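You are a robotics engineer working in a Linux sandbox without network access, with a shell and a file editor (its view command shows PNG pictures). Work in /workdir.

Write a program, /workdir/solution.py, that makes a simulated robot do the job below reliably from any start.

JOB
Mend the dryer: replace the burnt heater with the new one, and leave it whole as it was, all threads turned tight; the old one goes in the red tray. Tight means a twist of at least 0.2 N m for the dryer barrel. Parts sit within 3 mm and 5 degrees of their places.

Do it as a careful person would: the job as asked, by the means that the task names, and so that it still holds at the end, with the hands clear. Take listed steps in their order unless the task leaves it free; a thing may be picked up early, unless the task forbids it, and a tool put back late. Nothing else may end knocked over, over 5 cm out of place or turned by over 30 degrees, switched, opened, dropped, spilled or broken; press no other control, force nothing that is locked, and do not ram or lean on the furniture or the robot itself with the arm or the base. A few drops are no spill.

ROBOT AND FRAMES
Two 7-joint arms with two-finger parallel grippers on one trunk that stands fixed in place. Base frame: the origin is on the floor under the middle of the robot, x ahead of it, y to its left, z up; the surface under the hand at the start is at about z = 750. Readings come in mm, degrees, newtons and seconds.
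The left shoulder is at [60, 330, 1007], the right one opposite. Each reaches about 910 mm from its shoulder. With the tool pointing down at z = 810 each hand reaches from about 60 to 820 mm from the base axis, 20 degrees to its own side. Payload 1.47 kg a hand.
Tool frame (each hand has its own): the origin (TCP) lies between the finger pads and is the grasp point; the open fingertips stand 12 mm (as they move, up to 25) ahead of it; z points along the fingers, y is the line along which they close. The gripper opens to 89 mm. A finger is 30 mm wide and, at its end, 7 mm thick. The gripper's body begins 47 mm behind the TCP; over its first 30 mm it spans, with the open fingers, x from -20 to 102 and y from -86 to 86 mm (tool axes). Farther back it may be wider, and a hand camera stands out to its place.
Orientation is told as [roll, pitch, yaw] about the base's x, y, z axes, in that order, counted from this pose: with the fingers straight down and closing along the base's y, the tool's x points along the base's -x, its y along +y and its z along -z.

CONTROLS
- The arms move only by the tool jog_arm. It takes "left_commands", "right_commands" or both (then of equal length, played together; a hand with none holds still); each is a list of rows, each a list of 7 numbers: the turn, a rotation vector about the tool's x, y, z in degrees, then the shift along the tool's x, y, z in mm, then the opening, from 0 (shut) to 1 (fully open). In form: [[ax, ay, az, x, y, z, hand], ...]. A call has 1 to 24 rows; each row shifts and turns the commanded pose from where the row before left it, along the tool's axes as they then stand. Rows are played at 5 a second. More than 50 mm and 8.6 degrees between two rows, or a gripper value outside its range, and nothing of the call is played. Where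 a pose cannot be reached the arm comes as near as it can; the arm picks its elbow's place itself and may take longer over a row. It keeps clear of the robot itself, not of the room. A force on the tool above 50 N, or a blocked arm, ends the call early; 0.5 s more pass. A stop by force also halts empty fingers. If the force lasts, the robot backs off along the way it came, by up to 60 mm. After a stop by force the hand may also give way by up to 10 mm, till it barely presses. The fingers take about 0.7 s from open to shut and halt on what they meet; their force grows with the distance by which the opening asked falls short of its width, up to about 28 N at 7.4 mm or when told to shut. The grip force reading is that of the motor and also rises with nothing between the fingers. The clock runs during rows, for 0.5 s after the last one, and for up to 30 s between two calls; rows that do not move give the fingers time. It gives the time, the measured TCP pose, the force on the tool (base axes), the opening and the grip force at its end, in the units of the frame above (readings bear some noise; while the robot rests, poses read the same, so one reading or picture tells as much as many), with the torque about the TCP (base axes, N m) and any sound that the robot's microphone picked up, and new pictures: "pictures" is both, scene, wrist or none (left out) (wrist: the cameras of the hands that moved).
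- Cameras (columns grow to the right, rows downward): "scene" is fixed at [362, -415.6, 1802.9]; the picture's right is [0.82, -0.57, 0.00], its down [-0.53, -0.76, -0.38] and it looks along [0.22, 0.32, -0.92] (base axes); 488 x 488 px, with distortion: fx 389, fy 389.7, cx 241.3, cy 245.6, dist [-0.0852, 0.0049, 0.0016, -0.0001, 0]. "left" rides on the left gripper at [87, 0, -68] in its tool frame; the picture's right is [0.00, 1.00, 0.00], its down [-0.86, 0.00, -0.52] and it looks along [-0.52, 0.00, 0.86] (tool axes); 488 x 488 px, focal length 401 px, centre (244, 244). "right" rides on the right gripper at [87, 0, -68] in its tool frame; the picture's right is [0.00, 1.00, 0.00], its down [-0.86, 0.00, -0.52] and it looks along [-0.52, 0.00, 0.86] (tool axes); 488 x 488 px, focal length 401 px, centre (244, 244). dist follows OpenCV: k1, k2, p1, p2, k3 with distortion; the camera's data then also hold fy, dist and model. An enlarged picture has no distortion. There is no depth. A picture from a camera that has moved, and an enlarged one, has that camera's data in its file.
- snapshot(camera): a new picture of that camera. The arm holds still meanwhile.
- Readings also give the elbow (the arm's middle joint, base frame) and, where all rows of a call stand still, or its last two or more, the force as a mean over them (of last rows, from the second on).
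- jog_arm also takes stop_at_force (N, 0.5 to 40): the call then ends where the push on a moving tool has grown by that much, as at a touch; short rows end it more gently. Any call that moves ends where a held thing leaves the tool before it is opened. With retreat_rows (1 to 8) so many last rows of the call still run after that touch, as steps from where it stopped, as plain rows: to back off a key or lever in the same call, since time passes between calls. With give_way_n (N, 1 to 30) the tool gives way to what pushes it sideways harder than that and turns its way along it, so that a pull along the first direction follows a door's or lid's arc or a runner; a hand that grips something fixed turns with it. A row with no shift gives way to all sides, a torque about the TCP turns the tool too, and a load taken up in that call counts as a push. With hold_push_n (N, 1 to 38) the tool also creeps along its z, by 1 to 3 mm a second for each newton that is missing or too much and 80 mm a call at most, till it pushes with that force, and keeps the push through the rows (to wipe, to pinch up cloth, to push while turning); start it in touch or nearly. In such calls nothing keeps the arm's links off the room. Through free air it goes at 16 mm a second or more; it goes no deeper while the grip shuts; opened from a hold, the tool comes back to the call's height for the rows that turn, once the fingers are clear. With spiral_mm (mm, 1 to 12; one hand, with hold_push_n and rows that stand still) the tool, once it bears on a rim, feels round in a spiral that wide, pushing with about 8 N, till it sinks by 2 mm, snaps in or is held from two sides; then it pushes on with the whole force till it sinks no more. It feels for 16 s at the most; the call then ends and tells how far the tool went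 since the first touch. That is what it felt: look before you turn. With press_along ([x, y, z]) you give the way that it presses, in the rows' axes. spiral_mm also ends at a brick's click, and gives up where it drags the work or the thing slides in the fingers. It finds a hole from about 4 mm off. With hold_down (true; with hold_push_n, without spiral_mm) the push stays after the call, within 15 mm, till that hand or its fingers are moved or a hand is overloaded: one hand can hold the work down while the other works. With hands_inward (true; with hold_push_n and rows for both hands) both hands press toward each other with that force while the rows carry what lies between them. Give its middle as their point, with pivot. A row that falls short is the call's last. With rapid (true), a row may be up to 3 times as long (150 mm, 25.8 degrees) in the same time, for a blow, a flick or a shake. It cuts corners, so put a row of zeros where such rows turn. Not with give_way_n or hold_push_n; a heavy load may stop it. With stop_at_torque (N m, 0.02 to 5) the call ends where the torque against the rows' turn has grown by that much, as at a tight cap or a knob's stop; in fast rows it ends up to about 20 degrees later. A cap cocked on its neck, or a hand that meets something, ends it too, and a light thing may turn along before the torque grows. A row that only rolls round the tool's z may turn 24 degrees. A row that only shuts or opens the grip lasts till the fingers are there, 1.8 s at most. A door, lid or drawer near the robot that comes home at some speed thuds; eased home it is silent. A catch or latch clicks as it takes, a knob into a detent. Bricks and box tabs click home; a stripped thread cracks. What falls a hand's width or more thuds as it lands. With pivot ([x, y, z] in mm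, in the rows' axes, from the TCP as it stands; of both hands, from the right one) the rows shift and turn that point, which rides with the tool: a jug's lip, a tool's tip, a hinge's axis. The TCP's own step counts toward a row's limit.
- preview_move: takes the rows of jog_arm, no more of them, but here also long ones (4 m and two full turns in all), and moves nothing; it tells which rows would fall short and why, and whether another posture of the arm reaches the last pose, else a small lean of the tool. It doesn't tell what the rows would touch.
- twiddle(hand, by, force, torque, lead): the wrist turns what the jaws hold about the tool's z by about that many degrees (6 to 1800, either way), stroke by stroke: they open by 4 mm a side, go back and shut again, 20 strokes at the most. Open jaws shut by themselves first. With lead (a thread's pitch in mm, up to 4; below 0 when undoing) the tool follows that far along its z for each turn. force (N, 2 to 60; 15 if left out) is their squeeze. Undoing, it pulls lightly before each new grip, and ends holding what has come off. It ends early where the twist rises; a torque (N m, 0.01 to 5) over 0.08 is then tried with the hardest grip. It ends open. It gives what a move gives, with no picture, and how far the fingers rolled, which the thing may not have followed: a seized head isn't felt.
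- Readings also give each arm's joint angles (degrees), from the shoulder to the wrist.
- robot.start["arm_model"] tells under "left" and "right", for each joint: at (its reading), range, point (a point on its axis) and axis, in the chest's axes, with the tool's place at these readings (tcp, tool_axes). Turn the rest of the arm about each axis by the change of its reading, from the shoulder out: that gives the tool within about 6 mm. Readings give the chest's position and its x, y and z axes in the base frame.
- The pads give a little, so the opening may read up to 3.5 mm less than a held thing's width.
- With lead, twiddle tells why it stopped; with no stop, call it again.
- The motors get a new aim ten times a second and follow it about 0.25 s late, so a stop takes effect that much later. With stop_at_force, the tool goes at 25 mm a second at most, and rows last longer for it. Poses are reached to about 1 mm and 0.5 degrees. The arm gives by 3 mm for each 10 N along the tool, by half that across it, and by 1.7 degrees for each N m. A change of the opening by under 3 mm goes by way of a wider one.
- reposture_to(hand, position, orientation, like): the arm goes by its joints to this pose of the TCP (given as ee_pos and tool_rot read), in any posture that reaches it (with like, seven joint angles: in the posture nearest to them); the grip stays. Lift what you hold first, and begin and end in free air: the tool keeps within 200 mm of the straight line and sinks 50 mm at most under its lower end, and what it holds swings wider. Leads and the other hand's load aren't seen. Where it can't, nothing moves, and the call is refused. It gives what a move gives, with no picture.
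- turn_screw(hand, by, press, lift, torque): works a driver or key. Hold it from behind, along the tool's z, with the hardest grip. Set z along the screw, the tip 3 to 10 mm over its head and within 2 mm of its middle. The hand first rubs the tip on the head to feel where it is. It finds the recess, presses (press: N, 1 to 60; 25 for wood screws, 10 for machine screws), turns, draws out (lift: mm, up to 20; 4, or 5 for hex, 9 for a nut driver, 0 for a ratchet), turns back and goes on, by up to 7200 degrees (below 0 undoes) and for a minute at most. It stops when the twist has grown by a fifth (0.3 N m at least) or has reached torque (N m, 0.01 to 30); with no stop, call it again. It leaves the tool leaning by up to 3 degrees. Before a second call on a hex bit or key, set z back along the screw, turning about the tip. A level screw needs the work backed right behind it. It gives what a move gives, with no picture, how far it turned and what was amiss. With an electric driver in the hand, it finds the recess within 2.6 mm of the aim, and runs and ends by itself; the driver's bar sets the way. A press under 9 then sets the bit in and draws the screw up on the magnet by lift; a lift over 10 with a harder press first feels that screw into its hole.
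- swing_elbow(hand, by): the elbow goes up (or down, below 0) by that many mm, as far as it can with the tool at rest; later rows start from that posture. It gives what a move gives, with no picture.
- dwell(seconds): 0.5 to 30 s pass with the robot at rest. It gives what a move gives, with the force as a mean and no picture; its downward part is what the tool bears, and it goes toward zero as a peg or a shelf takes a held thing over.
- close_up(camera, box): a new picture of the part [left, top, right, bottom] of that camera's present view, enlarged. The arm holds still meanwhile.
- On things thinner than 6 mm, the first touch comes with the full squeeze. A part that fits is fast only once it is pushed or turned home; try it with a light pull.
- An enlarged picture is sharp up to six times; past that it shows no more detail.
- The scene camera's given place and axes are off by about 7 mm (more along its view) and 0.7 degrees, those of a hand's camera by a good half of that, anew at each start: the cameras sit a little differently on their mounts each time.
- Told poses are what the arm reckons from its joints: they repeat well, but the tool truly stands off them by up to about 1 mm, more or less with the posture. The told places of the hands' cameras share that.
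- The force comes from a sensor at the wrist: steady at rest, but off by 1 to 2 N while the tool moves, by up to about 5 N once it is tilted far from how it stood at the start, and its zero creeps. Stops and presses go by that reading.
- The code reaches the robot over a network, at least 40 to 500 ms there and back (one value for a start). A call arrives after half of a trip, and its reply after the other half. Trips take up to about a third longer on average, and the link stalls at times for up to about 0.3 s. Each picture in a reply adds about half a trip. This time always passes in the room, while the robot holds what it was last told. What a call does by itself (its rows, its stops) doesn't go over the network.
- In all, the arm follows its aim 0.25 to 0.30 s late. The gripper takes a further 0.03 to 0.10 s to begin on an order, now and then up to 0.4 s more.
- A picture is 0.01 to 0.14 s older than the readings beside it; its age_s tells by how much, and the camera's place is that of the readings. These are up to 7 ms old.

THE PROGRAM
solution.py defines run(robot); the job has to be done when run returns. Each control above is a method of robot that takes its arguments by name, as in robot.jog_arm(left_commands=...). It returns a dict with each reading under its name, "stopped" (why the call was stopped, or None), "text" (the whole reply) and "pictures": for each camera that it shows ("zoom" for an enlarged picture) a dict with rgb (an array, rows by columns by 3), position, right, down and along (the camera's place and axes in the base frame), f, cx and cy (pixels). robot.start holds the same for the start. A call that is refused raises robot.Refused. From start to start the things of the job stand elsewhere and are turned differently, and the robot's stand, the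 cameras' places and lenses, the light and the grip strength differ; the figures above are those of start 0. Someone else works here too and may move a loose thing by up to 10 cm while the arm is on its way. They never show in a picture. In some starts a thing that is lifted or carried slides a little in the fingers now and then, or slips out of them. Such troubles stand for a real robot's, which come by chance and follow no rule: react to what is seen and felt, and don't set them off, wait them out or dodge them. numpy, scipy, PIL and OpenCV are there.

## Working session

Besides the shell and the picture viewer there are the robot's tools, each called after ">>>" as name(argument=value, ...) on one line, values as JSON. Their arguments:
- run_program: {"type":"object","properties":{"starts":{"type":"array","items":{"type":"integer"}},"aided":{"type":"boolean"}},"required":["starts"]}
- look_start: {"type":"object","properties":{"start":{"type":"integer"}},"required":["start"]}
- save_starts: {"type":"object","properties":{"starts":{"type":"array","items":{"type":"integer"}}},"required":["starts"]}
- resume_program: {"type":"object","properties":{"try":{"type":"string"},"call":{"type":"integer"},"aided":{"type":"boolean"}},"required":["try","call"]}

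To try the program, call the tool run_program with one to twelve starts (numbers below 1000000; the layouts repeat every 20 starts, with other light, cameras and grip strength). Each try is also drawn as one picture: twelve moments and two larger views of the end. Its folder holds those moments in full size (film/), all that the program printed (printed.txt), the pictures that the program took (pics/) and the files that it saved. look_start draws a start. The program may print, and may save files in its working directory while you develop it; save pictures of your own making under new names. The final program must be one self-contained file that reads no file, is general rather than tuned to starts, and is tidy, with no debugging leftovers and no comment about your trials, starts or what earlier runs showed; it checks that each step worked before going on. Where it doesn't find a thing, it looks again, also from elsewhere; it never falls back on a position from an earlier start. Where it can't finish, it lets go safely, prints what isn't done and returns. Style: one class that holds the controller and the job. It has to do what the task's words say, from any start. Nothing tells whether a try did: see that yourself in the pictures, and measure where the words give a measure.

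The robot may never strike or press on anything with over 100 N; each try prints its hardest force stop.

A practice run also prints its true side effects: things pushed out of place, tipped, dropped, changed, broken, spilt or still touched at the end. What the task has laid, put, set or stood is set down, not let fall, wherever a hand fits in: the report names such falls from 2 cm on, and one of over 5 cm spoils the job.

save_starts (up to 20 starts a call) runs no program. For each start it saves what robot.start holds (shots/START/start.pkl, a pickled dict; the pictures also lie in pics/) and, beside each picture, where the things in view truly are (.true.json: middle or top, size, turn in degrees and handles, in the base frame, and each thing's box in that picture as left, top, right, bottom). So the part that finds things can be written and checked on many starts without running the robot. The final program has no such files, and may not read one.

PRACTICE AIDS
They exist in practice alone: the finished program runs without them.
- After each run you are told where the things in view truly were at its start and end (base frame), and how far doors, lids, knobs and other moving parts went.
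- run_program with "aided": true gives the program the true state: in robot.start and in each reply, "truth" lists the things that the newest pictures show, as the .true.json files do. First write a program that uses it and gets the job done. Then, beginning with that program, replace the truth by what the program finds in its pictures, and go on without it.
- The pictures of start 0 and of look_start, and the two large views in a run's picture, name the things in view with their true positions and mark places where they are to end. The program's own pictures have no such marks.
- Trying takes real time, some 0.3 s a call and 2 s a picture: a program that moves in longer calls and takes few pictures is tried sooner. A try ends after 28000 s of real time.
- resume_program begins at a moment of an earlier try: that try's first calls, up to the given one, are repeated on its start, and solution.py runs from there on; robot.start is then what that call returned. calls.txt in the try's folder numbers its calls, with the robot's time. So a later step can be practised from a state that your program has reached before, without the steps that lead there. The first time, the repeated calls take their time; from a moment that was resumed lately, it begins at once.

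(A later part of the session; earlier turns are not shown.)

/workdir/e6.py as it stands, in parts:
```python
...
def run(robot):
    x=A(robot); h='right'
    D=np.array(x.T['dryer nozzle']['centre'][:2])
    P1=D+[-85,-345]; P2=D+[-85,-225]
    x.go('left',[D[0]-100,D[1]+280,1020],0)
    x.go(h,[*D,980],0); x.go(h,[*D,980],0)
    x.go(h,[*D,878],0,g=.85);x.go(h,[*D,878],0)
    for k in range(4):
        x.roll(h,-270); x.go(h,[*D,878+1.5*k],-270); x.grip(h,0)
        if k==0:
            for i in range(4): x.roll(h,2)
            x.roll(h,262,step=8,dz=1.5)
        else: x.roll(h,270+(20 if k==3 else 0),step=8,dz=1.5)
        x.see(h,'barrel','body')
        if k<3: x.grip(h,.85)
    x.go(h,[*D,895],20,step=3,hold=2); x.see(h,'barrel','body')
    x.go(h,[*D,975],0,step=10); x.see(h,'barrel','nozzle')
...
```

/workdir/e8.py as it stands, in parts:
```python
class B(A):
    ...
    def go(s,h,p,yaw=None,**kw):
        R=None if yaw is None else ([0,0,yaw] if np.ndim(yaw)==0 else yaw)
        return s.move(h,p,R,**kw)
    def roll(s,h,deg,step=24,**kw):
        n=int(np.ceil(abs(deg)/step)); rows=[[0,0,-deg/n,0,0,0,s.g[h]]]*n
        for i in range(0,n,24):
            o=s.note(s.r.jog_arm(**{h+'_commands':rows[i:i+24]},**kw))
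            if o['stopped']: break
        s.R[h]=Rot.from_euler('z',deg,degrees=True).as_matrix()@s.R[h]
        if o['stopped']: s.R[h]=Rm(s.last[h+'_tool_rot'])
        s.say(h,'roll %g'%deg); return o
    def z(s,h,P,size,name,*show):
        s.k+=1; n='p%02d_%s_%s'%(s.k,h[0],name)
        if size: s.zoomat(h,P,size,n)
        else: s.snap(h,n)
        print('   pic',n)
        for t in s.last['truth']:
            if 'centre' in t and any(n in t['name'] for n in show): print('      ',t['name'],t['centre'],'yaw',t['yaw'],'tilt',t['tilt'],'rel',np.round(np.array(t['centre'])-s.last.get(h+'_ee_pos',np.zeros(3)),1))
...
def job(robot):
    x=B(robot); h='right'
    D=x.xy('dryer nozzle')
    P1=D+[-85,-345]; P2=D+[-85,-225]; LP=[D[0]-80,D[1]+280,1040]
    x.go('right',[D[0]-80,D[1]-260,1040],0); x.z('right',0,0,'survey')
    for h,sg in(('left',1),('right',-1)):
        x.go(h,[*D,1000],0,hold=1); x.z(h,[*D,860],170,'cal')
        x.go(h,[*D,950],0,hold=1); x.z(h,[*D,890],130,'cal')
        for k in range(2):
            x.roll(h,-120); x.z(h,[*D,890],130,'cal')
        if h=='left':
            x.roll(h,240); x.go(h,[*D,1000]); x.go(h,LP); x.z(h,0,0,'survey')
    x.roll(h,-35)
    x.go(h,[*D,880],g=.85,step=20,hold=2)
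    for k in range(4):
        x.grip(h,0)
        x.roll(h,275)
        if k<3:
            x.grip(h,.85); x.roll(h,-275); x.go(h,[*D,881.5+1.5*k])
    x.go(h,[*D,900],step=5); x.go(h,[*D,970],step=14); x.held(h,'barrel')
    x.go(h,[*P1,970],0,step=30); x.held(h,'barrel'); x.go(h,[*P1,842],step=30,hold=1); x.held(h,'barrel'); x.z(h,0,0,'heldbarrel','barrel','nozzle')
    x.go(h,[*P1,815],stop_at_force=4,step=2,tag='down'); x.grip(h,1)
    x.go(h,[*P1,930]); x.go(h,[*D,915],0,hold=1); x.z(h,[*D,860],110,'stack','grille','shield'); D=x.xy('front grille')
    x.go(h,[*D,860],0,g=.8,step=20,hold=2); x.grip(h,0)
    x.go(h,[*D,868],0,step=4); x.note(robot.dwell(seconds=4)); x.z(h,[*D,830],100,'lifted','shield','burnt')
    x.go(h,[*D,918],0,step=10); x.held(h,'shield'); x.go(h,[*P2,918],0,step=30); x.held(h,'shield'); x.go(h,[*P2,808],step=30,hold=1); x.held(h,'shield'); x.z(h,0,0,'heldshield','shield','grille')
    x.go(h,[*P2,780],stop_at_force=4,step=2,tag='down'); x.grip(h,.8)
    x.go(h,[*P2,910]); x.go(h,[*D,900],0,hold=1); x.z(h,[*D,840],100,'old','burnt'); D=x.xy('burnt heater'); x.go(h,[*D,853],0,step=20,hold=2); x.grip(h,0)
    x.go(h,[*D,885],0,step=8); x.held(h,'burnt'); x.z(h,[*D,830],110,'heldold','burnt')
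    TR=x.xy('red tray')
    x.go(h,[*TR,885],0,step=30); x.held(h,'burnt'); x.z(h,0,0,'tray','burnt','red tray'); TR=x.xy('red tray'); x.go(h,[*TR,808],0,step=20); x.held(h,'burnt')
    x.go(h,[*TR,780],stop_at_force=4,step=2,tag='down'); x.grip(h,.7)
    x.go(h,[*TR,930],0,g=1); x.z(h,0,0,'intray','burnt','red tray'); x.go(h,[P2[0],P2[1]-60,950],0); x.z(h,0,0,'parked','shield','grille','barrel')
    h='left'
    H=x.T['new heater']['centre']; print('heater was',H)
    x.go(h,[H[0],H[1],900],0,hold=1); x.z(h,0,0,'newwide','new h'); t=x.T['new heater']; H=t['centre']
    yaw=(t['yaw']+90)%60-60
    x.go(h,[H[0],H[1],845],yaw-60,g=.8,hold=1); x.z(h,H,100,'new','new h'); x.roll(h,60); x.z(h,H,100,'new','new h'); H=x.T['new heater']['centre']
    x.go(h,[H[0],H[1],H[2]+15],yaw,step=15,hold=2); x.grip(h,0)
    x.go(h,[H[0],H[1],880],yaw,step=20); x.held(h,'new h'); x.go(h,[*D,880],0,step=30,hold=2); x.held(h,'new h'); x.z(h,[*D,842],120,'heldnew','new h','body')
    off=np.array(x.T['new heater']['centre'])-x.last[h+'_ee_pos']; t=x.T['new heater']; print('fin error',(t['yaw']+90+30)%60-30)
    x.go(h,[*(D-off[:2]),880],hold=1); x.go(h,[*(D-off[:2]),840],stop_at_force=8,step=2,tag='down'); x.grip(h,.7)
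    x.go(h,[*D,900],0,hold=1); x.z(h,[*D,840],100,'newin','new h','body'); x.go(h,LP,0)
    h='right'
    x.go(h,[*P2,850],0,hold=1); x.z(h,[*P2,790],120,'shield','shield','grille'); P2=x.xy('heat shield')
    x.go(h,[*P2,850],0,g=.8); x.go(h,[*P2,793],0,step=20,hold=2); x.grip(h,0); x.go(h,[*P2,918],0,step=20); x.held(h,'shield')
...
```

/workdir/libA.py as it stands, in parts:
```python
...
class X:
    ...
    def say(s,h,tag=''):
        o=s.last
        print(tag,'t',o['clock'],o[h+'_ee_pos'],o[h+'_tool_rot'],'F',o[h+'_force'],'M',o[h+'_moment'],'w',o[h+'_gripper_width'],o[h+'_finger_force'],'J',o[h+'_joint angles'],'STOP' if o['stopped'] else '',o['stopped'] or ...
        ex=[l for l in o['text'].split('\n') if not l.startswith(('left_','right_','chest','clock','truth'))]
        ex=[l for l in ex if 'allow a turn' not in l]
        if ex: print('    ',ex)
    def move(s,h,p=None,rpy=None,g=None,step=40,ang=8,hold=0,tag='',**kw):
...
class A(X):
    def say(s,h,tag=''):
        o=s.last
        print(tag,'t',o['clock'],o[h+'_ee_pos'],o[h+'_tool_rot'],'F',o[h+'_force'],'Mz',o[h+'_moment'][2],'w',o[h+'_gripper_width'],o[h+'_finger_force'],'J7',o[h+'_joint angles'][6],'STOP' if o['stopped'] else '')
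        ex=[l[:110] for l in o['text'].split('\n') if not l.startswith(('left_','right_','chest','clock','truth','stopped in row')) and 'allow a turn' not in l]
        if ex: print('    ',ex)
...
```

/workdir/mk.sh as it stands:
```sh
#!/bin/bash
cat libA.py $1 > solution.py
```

>>> run_program(starts=[1,5,10,16], aided=true)

```text
start 1: the program crashed; ended at 101 s after 57 calls; force stops 6, the hardest at 68 N; side effects: hd body tipped; hd body was pushed out of place; pressed on the robot itself with the arm or base; picture: runs/010_start1/film.png
truly, at the start (base frame, mm): new heater middle [571.0, 146.0, 782.0], turned 157.0 degrees; front grille middle [480.0, -85.0, 874.0], turned -90.0 degrees; dryer barrel middle [480.0, -85.0, 849.0], turned -90.0 degrees; dryer nozzle middle [480.0, -85.0, 903.0], turned -90.0 degrees; red tray top [548.0, -334.0, 754.0], turned -81.0 degrees; spare dryer body middle [480.0, -144.0, 793.0], turned -90.0 degrees; heater board middle [518.0, 120.0, 754.0], turned -104.0 degrees; dryer jig middle [480.0, -130.0, 775.0], turned -90.0 degrees; red tray middle [548.0, -334.0, 765.0], turned -81.0 degrees; spray trigger middle [736.0, -130.0, 917.0], turned to -0.0 degrees (shut 0.0, open 20.0)
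truly, at the end (base frame, mm): new heater middle [571.0, 146.0, 782.0], turned 157.0 degrees; front grille middle [357.0, -46.0, 778.0], turned 122.0 degrees; dryer barrel middle [378.0, -32.0, 780.0], turned 122.0 degrees; dryer nozzle middle [333.0, -62.0, 778.0], turned 122.0 degrees; red tray top [548.0, -334.0, 754.0], turned -81.0 degrees; dryer jig middle [480.0, -130.0, 775.0], turned -90.0 degrees; spare dryer body middle [395.0, 47.0, 774.0], turned 122.0 degrees; red tray middle [548.0, -334.0, 765.0], turned -81.0 degrees; spray bottle middle [715.0, -136.0, 853.0], turned -165.0 degrees; heater board middle [518.0, 120.0, 754.0], turned -104.0 degrees; middle desk drawer middle [520.0, -302.0, 628.0], slid to 0.0 (shut 0.0, open 350.0); red cloth middle [732.0, -31.0, 761.0], its own corners [[675.0, -86.0, 756.0], [659.0, -74.0, 757.0], [794.0, -71.0, 759.0], [808.0, -64.0, 756.0]], 43% lying open; tray middle [760.0, -67.0, 759.0], turned -93.0 degrees
truly, parts that move: spray trigger turns from 0 (shut) to 20 (open) degrees: -0 at the start, -0 to -0 on the way, -0 at the end; middle desk drawer slides from 0 (shut) to 350 (open) mm: 0 at the start, 0 to 0 on the way, 0 at the end; kettle switch turns from 0 (shut) to 14 (open) degrees: 0 at the start, 0 to 0 on the way, 0 at the end; kettle lid turns from 0 (shut) to 80 (open) degrees: -0 at the start, -0 to -0 on the way, -0 at the end
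  ['right hand out of reach, approached as far as the arm can: row 2 (row 2: the arm would meet the other arm; sho', 'the left forearm leant on something, up to 184 N', 'hardest press of base, trunk or arm so far: 300 N', 'stops so far: 9, the hardest at 68 N']
   pic p12_r_stack
       front grille [357.0, -46.0, 778.0] yaw 122.0 tilt 93 rel [ -61.3  111.7 -109.1]
move t 90.3 [417.4, -157.6, 887.3] [-49.8, -2.0, 11.0] F [-8.5, 1.4, -9.6] Mz 0.8 w 70.8 0.1 J7 -146.3 
     ['right hand out of reach, approached as far as the arm can: row 1 (row 1: the arm would meet the other arm; sho', 'hardest press of base, trunk or arm so far: 300 N', 'stops so far: 9, the hardest at 68 N']
grip t 92.0 [417.9, -157.3, 887.3] [-49.7, -2.3, 11.0] F [-8.5, 1.2, -10.0] Mz 0.79 w 0.0 21.6 J7 -146.1 
     ['hardest press of base, trunk or arm so far: 300 N', 'stops so far: 9, the hardest at 68 N']
move t 95.5 [410.6, -148.2, 877.6] [-43.0, -2.4, 8.9] F [-7.5, 0.7, -7.8] Mz 0.58 w 0.0 21.8 J7 -136.7 
     ['right hand out of reach, approached as far as the arm can: row 5 (row 5: the arm would meet the other arm; sho', 'hardest press of base, trunk or arm so far: 300 N', 'stops so far: 9, the hardest at 68 N']
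Traceback (most recent call last):
  File "solution.py", line 112, in run
    try: job(robot)
         ~~~^^^^^^^
  File "solution.py", line 138, in job
    x.go(h,[*D,868],0,step=4); x.note(robot.dwell(seconds=4)); x.z(h,[*D,830],100,'lifted','shield','burnt')
                                                               ~~~^^^^^^^^^^^^^^^^^^^^^^^^^^^^^^^^^^^^^^^^^^
  File "solution.py", line 102, in z
    if size: s.zoomat(h,P,size,n)
             ~~~~~~~~^^^^^^^^^^^^
  File "solution.py", line 60, in zoomat
    return s.zoom(h,[u-r,v-r,u+r,v+r],name)
           ~~~~~~^^^^^^^^^^^^^^^^^^^^^^^^^^
  File "solution.py", line 51, in zoom
    o=s.note(s.r.close_up(camera=cam,box=[int(b) for b in box])); s.save(o['pictures']['zoom'],name); return o['pictures']['zoom']
             ~~~~~~~~~~~~^^^^^^^^^^^^^^^^^^^^^^^^^^^^^^^^^^^^^^
Refused: -347 is not a number from 0 to 488

start 5: the program ran to its end; ended at 59 s after 47 calls; force stops 6, the hardest at 101 N; side effects: hd barrel is still touched; pressed on the robot itself with the arm or base; picture: runs/010_start5/film.png
truly, at the start (base frame, mm): new heater middle [573.0, 175.0, 774.0], turned 142.0 degrees; front grille middle [630.0, 15.0, 874.0], turned -90.0 degrees; dryer barrel middle [630.0, 15.0, 849.0], turned -90.0 degrees; dryer nozzle middle [630.0, 15.0, 903.0], turned -90.0 degrees; red tray top [716.0, -241.0, 754.0], turned -96.0 degrees; spare dryer body middle [630.0, -44.0, 793.0], turned -90.0 degrees
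truly, at the end (base frame, mm): new heater middle [573.0, 175.0, 774.0], turned 142.0 degrees; heat shield middle [636.0, 12.0, 847.0], turned -90.0 degrees; front grille middle [640.0, 12.0, 876.0], turned -91.0 degrees; dryer barrel middle [638.0, 12.0, 851.0], turned -91.0 degrees; dryer nozzle middle [643.0, 9.0, 905.0], turned -89.0 degrees; burnt heater middle [636.0, 12.0, 840.0], turned -91.0 degrees; red tray top [716.0, -241.0, 754.0], turned -96.0 degrees; spare dryer body middle [631.0, -45.0, 794.0], turned -91.0 degrees; dryer jig middle [630.0, -30.0, 775.0], turned -90.0 degrees; spray bottle middle [865.0, -36.0, 853.0], turned -165.0 degrees; heater board middle [679.0, 290.0, 754.0], turned -103.0 degrees; red cloth middle [882.0, 69.0, 761.0], its own corners [[825.0, 14.0, 756.0], [809.0, 25.0, 757.0], [944.0, 29.0, 759.0], [958.0, 36.0, 756.0]], 43% lying open; red tray middle [716.0, -241.0, 765.0], turned -96.0 degrees; tray middle [910.0, 33.0, 759.0], turned -93.0 degrees; middle desk drawer middle [670.0, -202.0, 628.0], slid to 0.0 (shut 0.0, open 350.0); kettle switch middle [1028.0, 134.0, 947.0], turned to 0.0 degrees (shut 0.0, open 14.0)
truly, parts that move: middle desk drawer slides from 0 (shut) to 350 (open) mm: 0 at the start, 0 to 0 on the way, 0 at the end; kettle switch turns from 0 (shut) to 14 (open) degrees: 0 at the start, 0 to 0 on the way, 0 at the end
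at the sho', 'the right wrist leant on something, up to 10 N', 'hardest press of base, trunk or arm so far: 150 N', 'stops so far: 6, the hardest at 101 N']
grip t 47.3 [564.5, 65.4, 905.8] [-13.6, 8.1, 65.9] F [-0.1, 0.0, 0.1] Mz 0.0 w 76.0 0.0 J7 -175.6 
     ['hardest press of base, trunk or arm so far: 150 N', 'stops so far: 6, the hardest at 101 N']
roll -275 t 49.0 [564.8, 64.6, 904.6] [-6.0, -14.8, -32.0] F [-0.3, 0.3, 0.0] Mz -0.01 w 76.0 0.1 J7 -76.0 STOP
     ['hardest press of base, trunk or arm so far: 150 N', 'stops so far: 7, the hardest at 101 N']
move t 50.8 [598.7, 39.6, 896.9] [-4.9, -16.4, -31.1] F [-10.7, 1.0, 2.5] Mz 0.45 w 76.0 0.1 J7 -87.1 
     ['right hand out of reach, approached as far as the arm can: row 2 (row 2: the arm would meet the other arm; sho', 'hardest press of base, trunk or arm so far: 150 N', 'stops so far: 7, the hardest at 101 N']
grip t 52.4 [598.7, 39.8, 897.3] [-4.9, -16.4, -30.9] F [-11.4, 1.5, 2.9] Mz 0.44 w 0.0 20.7 J7 -87.3 
     ['hardest press of base, trunk or arm so far: 150 N', 'stops so far: 7, the hardest at 101 N']
roll 275 t 53.6 [601.1, 38.2, 895.3] [-13.9, -7.1, 16.1] F [4.2, -3.2, 2.3] Mz -0.35 w 0.4 0.1 J7 -134.5 STOP
     ['right hand out of reach, approached as far as the arm can: row 4 (row 4: the arm would meet the other arm; sho', 'the right wrist leant on something, up to 53 N', 'hardest press of base, trunk or arm so far: 150 N', 'stops so far: 8, the hardest at 101 N']
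move t 54.4 [600.7, 37.2, 894.7] [-14.5, -6.7, 16.3] F [3.4, 1.1, 3.3] Mz -0.19 w 0.0 0.1 J7 -134.9 
     ['right hand out of reach, approached as far as the arm can: row 1 (row 1: the arm would meet the other arm; sho', 'the right wrist leant on something, up to 23 N', 'hardest press of base, trunk or arm so far: 150 N', 'stops so far: 8, the hardest at 101 N']
move t 55.2 [600.5, 37.7, 894.8] [-14.6, -6.6, 16.2] F [2.9, -0.1, 1.4] Mz -0.26 w 0.0 0.1 J7 -134.9 
     ['right hand out of reach, approached as far as the arm can: row 1 (row 1: the arm would meet the other arm; sho', 'the right wrist leant on something, up to 21 N', 'hardest press of base, trunk or arm so far: 150 N', 'stops so far: 8, the hardest at 101 N']
LOST barrel
   pic p11_s_lost
       dryer barrel [638.0, 12.0, 851.0] yaw -91.0 tilt 6 rel [638.  12. 851.]
   pic p12_r_lost
       dryer barrel [638.0, 12.0, 851.0] yaw -91.0 tilt 6 rel [ 37.5 -25.7 -43.8]
   pic p13_s_lost
       dryer barrel [638.0, 12.0, 851.0] yaw -91.0 tilt 6 rel [638.  12. 851.]

start 10: the program ran to its end; ended at 90 s after 61 calls; force stops 5, the hardest at 77 N; side effects: hd body was pushed out of place; pressed on the robot itself with the arm or base; picture: runs/010_start10/film.png
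truly, at the start (base frame, mm): new heater middle [498.0, 132.0, 780.0], turned 111.0 degrees; front grille middle [480.0, -35.0, 874.0], turned -90.0 degrees; dryer barrel middle [480.0, -35.0, 849.0], turned -90.0 degrees; dryer nozzle middle [480.0, -35.0, 903.0], turned -90.0 degrees; red tray top [557.0, -307.0, 754.0], turned -94.0 degrees; spare dryer body middle [480.0, -94.0, 793.0], turned -90.0 degrees; dryer jig middle [480.0, -80.0, 775.0], turned -90.0 degrees; red tray middle [557.0, -307.0, 765.0], turned -94.0 degrees; spray trigger middle [736.0, -80.0, 917.0], turned to -0.0 degrees (shut 0.0, open 20.0); heater board middle [545.0, 190.0, 754.0], turned -101.0 degrees
truly, at the end (base frame, mm): new heater middle [498.0, 132.0, 780.0], turned 111.0 degrees; heat shield middle [428.0, -410.0, 836.0], turned -138.0 degrees; front grille middle [427.0, -410.0, 866.0], turned -120.0 degrees; dryer barrel middle [427.0, -411.0, 844.0], turned 46.0 degrees; dryer nozzle middle [719.0, 15.0, 779.0], turned 145.0 degrees; burnt heater middle [427.0, -410.0, 830.0], turned -138.0 degrees; red tray top [557.0, -307.0, 754.0], turned -94.0 degrees; spare dryer body middle [384.0, -451.0, 785.0], turned -137.0 degrees; red tray middle [557.0, -307.0, 765.0], turned -94.0 degrees; dryer jig middle [480.0, -80.0, 775.0], turned -90.0 degrees; spray bottle middle [715.0, -86.0, 853.0], turned -165.0 degrees; mug middle [660.0, -545.0, 792.0], turned -125.0 degrees; middle desk drawer middle [520.0, -252.0, 628.0], slid to 0.0 (shut 0.0, open 350.0); heater board middle [545.0, 190.0, 754.0], turned -101.0 degrees; tray middle [760.0, -17.0, 759.0], turned -93.0 degrees; kettle switch middle [878.0, 84.0, 947.0], turned to 0.0 degrees (shut 0.0, open 14.0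)
truly, parts that move: spray trigger turns from 0 (shut) to 20 (open) degrees: -0 at the start, -0 to -0 on the way, -0 at the end; middle desk drawer slides from 0 (shut) to 350 (open) mm: 0 at the start, 0 to 0 on the way, 0 at the end; kettle switch turns from 0 (shut) to 14 (open) degrees: 0 at the start, 0 to 0 on the way, 0 at the end; kettle lid turns from 0 (shut) to 80 (open) degrees: -0 at the start, -0 to -0 on the way, -0 at the end
he hardest at 70 N']
move t 66.4 [449.8, -368.7, 850.0] [7.1, -17.3, 5.3] F [0.1, 2.7, 2.8] Mz -0.04 w 56.0 22.9 J7 -148.1 STOP
     ['hardest press of base, trunk or arm so far: 281 N', 'stops so far: 8, the hardest at 77 N']
   pic p11_r_heldbarrel
       dryer barrel [446.0, -371.0, 846.0] yaw 58.0 tilt 6 rel [-3.8 -2.3 -4. ]
       dryer nozzle [719.0, 15.0, 779.0] yaw 145.0 tilt 169 rel [269.2 383.7 -71. ]
down t 67.9 [448.8, -370.0, 850.1] [7.0, -17.6, 5.3] F [-0.4, 0.0, -2.7] Mz -0.02 w 56.0 22.1 J7 -148.2 STOP
     ['hardest press of base, trunk or arm so far: 281 N', 'stops so far: 8, the hardest at 77 N']
grip t 69.2 [450.2, -369.8, 850.4] [6.9, -17.2, 5.3] F [-1.1, 0.6, 2.5] Mz -0.04 w 89.0 0.1 J7 -148.1 
     ['hardest press of base, trunk or arm so far: 281 N', 'stops so far: 8, the hardest at 77 N']
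move t 70.5 [395.9, -380.2, 928.7] [7.0, -17.3, 5.2] F [0.0, 0.1, 0.2] Mz -0.01 w 89.0 0.0 J7 -155.1 
     ['hardest press of base, trunk or arm so far: 281 N', 'stops so far: 8, the hardest at 77 N']
move t 72.7 [467.4, -91.6, 914.9] [2.0, -3.0, 0.0] F [-5.7, -7.5, -0.5] Mz -0.32 w 89.0 0.0 J7 -124.1 
     ['right hand out of reach, approached as far as the arm can: row 8 (row 8: the arm would meet the other arm; sho', 'hardest press of base, trunk or arm so far: 281 N', 'stops so far: 8, the hardest at 77 N']
   pic p12_r_stack
       front grille [441.0, -358.0, 866.0] yaw -108.0 tilt 0 rel [ -26.4 -266.4  -48.9]
move t 76.8 [445.3, -357.3, 864.7] [-0.7, 0.2, 1.0] F [0.4, 0.8, 0.5] Mz 0.01 w 70.7 0.1 J7 -147.0 
     ['hardest press of base, trunk or arm so far: 281 N', 'stops so far: 8, the hardest at 77 N']
grip t 78.4 [445.6, -357.1, 864.7] [-0.7, 0.5, 1.1] F [0.1, 0.0, 0.1] Mz 0.0 w 0.0 19.0 J7 -147.1 
     ['hardest press of base, trunk or arm so far: 281 N', 'stops so far: 8, the hardest at 77 N']
move t 79.4 [445.3, -357.2, 873.1] [-0.7, 0.5, 1.1] F [0.2, 0.1, 0.0] Mz 0.0 w 0.0 18.1 J7 -147.4 
     ['hardest press of base, trunk or arm so far: 281 N', 'stops so far: 8, the hardest at 77 N']
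   pic p13_r_lifted
move t 85.8 [445.6, -356.9, 922.9] [-0.7, 0.5, 1.0] F [-0.1, -0.2, 0.0] Mz -0.01 w 0.0 19.4 J7 -148.8 
     ['hardest press of base, trunk or arm so far: 281 N', 'stops so far: 8, the hardest at 77 N']
LOST shield
   pic p14_s_lost
   pic p15_r_lost
       heat shield [428.0, -410.0, 836.0] yaw -138.0 tilt 0 rel [-17.6 -53.1 -86.9]
   pic p16_s_lost
       heat shield [428.0, -410.0, 836.0] yaw -138.0 tilt 0 rel [ 428. -410.  836.]

start 16: the program ran to its end; ended at 68 s after 47 calls; force stops 6, the hardest at 71 N; side effects: none; picture: runs/010_start16/film.png
truly, at the start (base frame, mm): new heater middle [703.0, 251.0, 782.0], turned 33.0 degrees; front grille middle [630.0, -35.0, 874.0], turned -90.0 degrees; dryer barrel middle [630.0, -35.0, 849.0], turned -90.0 degrees; dryer nozzle middle [630.0, -35.0, 903.0], turned -90.0 degrees; burnt heater middle [630.0, -35.0, 838.0], turned -90.0 degrees; red tray top [684.0, -289.0, 754.0], turned -88.0 degrees; spare dryer body middle [630.0, -94.0, 793.0], turned -90.0 degrees; heater board middle [709.0, 220.0, 754.0], turned -70.0 degrees; dryer jig middle [630.0, -80.0, 775.0], turned -90.0 degrees
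truly, at the end (base frame, mm): new heater middle [703.0, 251.0, 782.0], turned 33.0 degrees; heat shield middle [630.0, -35.0, 844.0], turned -90.0 degrees; front grille middle [630.0, -35.0, 874.0], turned -90.0 degrees; dryer barrel middle [630.0, -35.0, 849.0], turned -90.0 degrees; dryer nozzle middle [630.0, -35.0, 903.0], turned -90.0 degrees; burnt heater middle [630.0, -35.0, 838.0], turned -90.0 degrees; red tray top [684.0, -289.0, 754.0], turned -88.0 degrees; spare dryer body middle [630.0, -94.0, 793.0], turned -90.0 degrees; dryer jig middle [630.0, -80.0, 775.0], turned -90.0 degrees; heater board middle [709.0, 220.0, 754.0], turned -70.0 degrees; spray bottle middle [865.0, -86.0, 853.0], turned -165.0 degrees; red cloth middle [882.0, 19.0, 761.0], its own corners [[825.0, -36.0, 756.0], [809.0, -25.0, 757.0], [944.0, -21.0, 759.0], [958.0, -14.0, 756.0]], 43% lying open; red tray middle [684.0, -289.0, 765.0], turned -88.0 degrees; tray middle [910.0, -17.0, 759.0], turned -93.0 degrees; middle desk drawer middle [670.0, -252.0, 628.0], slid to 0.0 (shut 0.0, open 350.0); kettle switch middle [1028.0, 84.0, 947.0], turned to 0.0 degrees (shut 0.0, open 14.0)
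truly, parts that move: middle desk drawer slides from 0 (shut) to 350 (open) mm: 0 at the start, 0 to 0 on the way, 0 at the end; kettle switch turns from 0 (shut) to 14 (open) degrees: 0 at the start, 0 to 0 on the way, 0 at the end; kettle lid turns from 0 (shut) to 80 (open) degrees: -0 at the start, -0 to -0 on the way, -0 at the end
115.2 
     ['stops so far: 5, the hardest at 71 N']
roll 275 t 51.1 [559.4, 40.4, 870.0] [1.4, 4.2, -155.7] F [-0.2, 0.0, -0.6] Mz 0.0 w 0.0 0.0 J7 48.7 STOP
     ['the right wrist leant on something, up to 52 N', 'hardest press of base, trunk or arm so far: 49 N', 'stops so far: 6, the hardest at 71 N']
grip t 52.6 [563.2, 37.5, 869.9] [1.8, 4.3, -155.9] F [-0.2, -0.1, 0.1] Mz 0.0 w 75.6 0.0 J7 48.5 
     ['the right wrist leant on something, up to 15 N', 'hardest press of base, trunk or arm so far: 49 N', 'stops so far: 6, the hardest at 71 N']
roll -275 t 54.9 [562.3, 38.4, 870.7] [-5.0, -0.9, 77.2] F [-0.6, 1.1, 3.0] Mz -0.01 w 75.6 0.3 J7 173.4 STOP
     ['right hand out of reach, approached as far as the arm can: row 7 (row 7: joint 1, 7 at its end (1 is at the sh', 'the right wrist leant on something, up to 13 N', 'hardest press of base, trunk or arm so far: 49 N', 'stops so far: 7, the hardest at 71 N']
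move t 55.9 [563.5, 35.8, 868.9] [-4.9, -0.5, 77.2] F [0.1, -0.2, -0.2] Mz 0.0 w 75.6 0.0 J7 173.2 
     ['hardest press of base, trunk or arm so far: 49 N', 'stops so far: 7, the hardest at 71 N']
grip t 57.4 [563.5, 35.7, 868.8] [-4.9, -0.5, 77.2] F [0.1, -0.1, 0.0] Mz 0.0 w 0.0 20.2 J7 173.2 
     ['hardest press of base, trunk or arm so far: 49 N', 'stops so far: 7, the hardest at 71 N']
roll 275 t 59.6 [562.5, 38.1, 871.1] [2.3, 4.8, -151.5] F [0.0, -0.2, -0.4] Mz -0.01 w 0.0 20.5 J7 44.0 STOP
     ['the right wrist leant on something, up to 45 N', 'hardest press of base, trunk or arm so far: 49 N', 'stops so far: 8, the hardest at 71 N']
move t 61.2 [564.4, 35.8, 880.3] [3.0, 5.3, -152.0] F [0.6, -3.4, -7.8] Mz -0.07 w 0.0 20.1 J7 44.4 
     ['the right wrist leant on something, up to 34 N', 'hardest press of base, trunk or arm so far: 49 N', 'stops so far: 8, the hardest at 71 N']
move t 62.8 [560.9, 27.7, 897.2] [6.4, 4.9, -151.3] F [-12.5, 4.5, -37.6] Mz 0.22 w 0.0 20.0 J7 44.0 
     ['right hand out of reach, approached as far as the arm can: row 4 (row 4: the arm would meet the other arm; sho', 'the right wrist leant on something, up to 10 N', 'hardest press of base, trunk or arm so far: 49 N', 'stops so far: 8, the hardest at 71 N']
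LOST barrel
   pic p11_s_lost
       dryer barrel [630.0, -35.0, 849.0] yaw -90.0 tilt 0 rel [630. -35. 849.]
   pic p12_r_lost
       dryer barrel [630.0, -35.0, 849.0] yaw -90.0 tilt 0 rel [ 69.1 -62.7 -48.2]
   pic p13_s_lost
       dryer barrel [630.0, -35.0, 849.0] yaw -90.0 tilt 0 rel [630. -35. 849.]
```

```bash
cd /workdir; ls runs
```

```text
002_start3
003_start3
004_start0
005_start0
006_start0
007_start0
008_start2
009_start2
010_start1
010_start10
010_start16
010_start5
```

```bash
cd /workdir; head -24 runs/010_start1/printed.txt | cut -c1-260
```

```text
move t 1.4 [400.8, -344.7, 1040.3] [0.1, 0.1, 0.0] F [0.2, 0.3, -0.1] Mz 0.01 w 88.8 0.1 J7 -147.8 
   pic p01_r_survey
move t 4.1 [479.9, -85.3, 999.2] [-0.1, 0.0, 0.0] F [-0.1, -0.3, 0.2] Mz -0.01 w 88.8 0.0 J7 -135.5 
   pic p02_l_cal
move t 6.3 [479.9, -84.4, 949.8] [0.0, 0.0, 0.0] F [0.0, 0.1, 0.2] Mz 0.0 w 88.8 0.0 J7 -135.3 
   pic p03_l_cal
roll -120 t 9.7 [480.0, -84.5, 950.3] [0.1, 0.1, -77.6] F [-0.1, -0.1, 0.3] Mz 0.0 w 88.8 0.1 J7 -175.4 
     ['left hand out of reach, approached as far as the arm can: row 4 (row 4: joint 7 at its end (1 is at the should']
   pic p04_l_cal
roll -120 t 11.4 [479.8, -84.4, 950.0] [0.1, 0.2, -77.5] F [-0.2, 0.1, 0.2] Mz 0.0 w 88.8 0.2 J7 -175.4 
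     ['left hand out of reach, approached as far as the arm can: row 1 (row 1: joint 7 at its end (1 is at the should']
   pic p05_l_cal
roll 240 t 14.9 [479.8, -84.9, 950.1] [0.0, -0.1, 162.7] F [-0.1, 0.3, -0.2] Mz -0.01 w 88.8 0.1 J7 64.1 
move t 16.4 [479.4, -84.8, 1000.5] [0.0, -0.1, 162.5] F [0.1, 0.1, 0.1] Mz -0.02 w 88.8 0.1 J7 62.2 
move t 18.4 [477.0, -194.7, 1014.9] [0.0, -0.1, 162.6] F [0.2, -0.1, 0.1] Mz 0.0 w 88.8 0.1 J7 46.6 
     ['left hand out of reach, approached as far as the arm can: row 4 (row 4: the arm is stretched; short by 36.0 mm']
   pic p06_l_survey
move t 20.6 [432.3, -269.3, 1029.4] [4.0, 0.2, -2.1] F [3.8, -29.9, 5.1] Mz -0.5 w 87.2 0.1 J7 -141.5 
     ['right hand out of reach, approached as far as the arm can: row 3 (row 3: the arm would meet the other arm; sho']
   pic p07_r_cal
move t 22.4 [432.3, -269.6, 1029.2] [4.7, 0.3, -2.4] F [3.9, -30.8, 5.3] Mz -0.57 w 87.2 0.0 J7 -141.5 
     ['right hand out of reach, approached as far as the arm can: row 1 (row 1: the arm would meet the other arm; sho']
   pic p08_r_cal
roll -120 t 24.6 [402.7, -231.7, 1011.2] [-0.4, -6.0, -45.8] F [-32.8, 31.1, -8.7] Mz 3.93 w 88.0 0.1 J7 -93.2 STOP
```

```bash
cd /workdir; python3 - <<'E'
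s=open('e8.py').read()
s=s.replace("        return s.move(h,p,R,**kw)","        o=s.move(h,p,R,**kw); s.chk(h,kw); return o\n    def chk(s,h,kw={}):\n        if 'out of reach' in s.last['text'] or (s.last['stopped'] and not any(k.startswith('stop') for k in kw)) or np.linalg.norm(s.p[h]-s.last[h+'_ee_pos'])>6: print('ABORT',s.last['text'][-400:]); raise SystemExit")
s=s.replace("s.say(h,'roll %g'%deg); return o","s.say(h,'roll %g'%deg); s.chk(h,kw); return o")
s=s.replace("x.roll(h,-120); x.z","x.roll(h,120*sg); x.z").replace("x.roll(h,240)","x.roll(h,-240)")
s=s.replace("yaw=(t['yaw']+90)%60-60","yaw=(t['yaw']+90)%60").replace("845],yaw-60,","845],yaw+60,").replace("x.roll(h,60); x.z(h,H","x.roll(h,-60); x.z(h,H")
s=s.replace("x.roll(h,-35)\n","x.roll(h,-30)\n").replace("x.roll(h,275)","x.roll(h,270 if k<3 else 285)").replace("x.roll(h,-275)","x.roll(h,-270)")
s=s.replace("x.go(h,[*D,900],step=5); x.go(h,[*D,970],step=14)","x.go(h,[*D,900],step=5); x.roll(h,-15); x.go(h,[*D,970],step=14)")
open('e8.py','w').write(s)
E
./mk.sh e8.py
```

```text
(no output)
```

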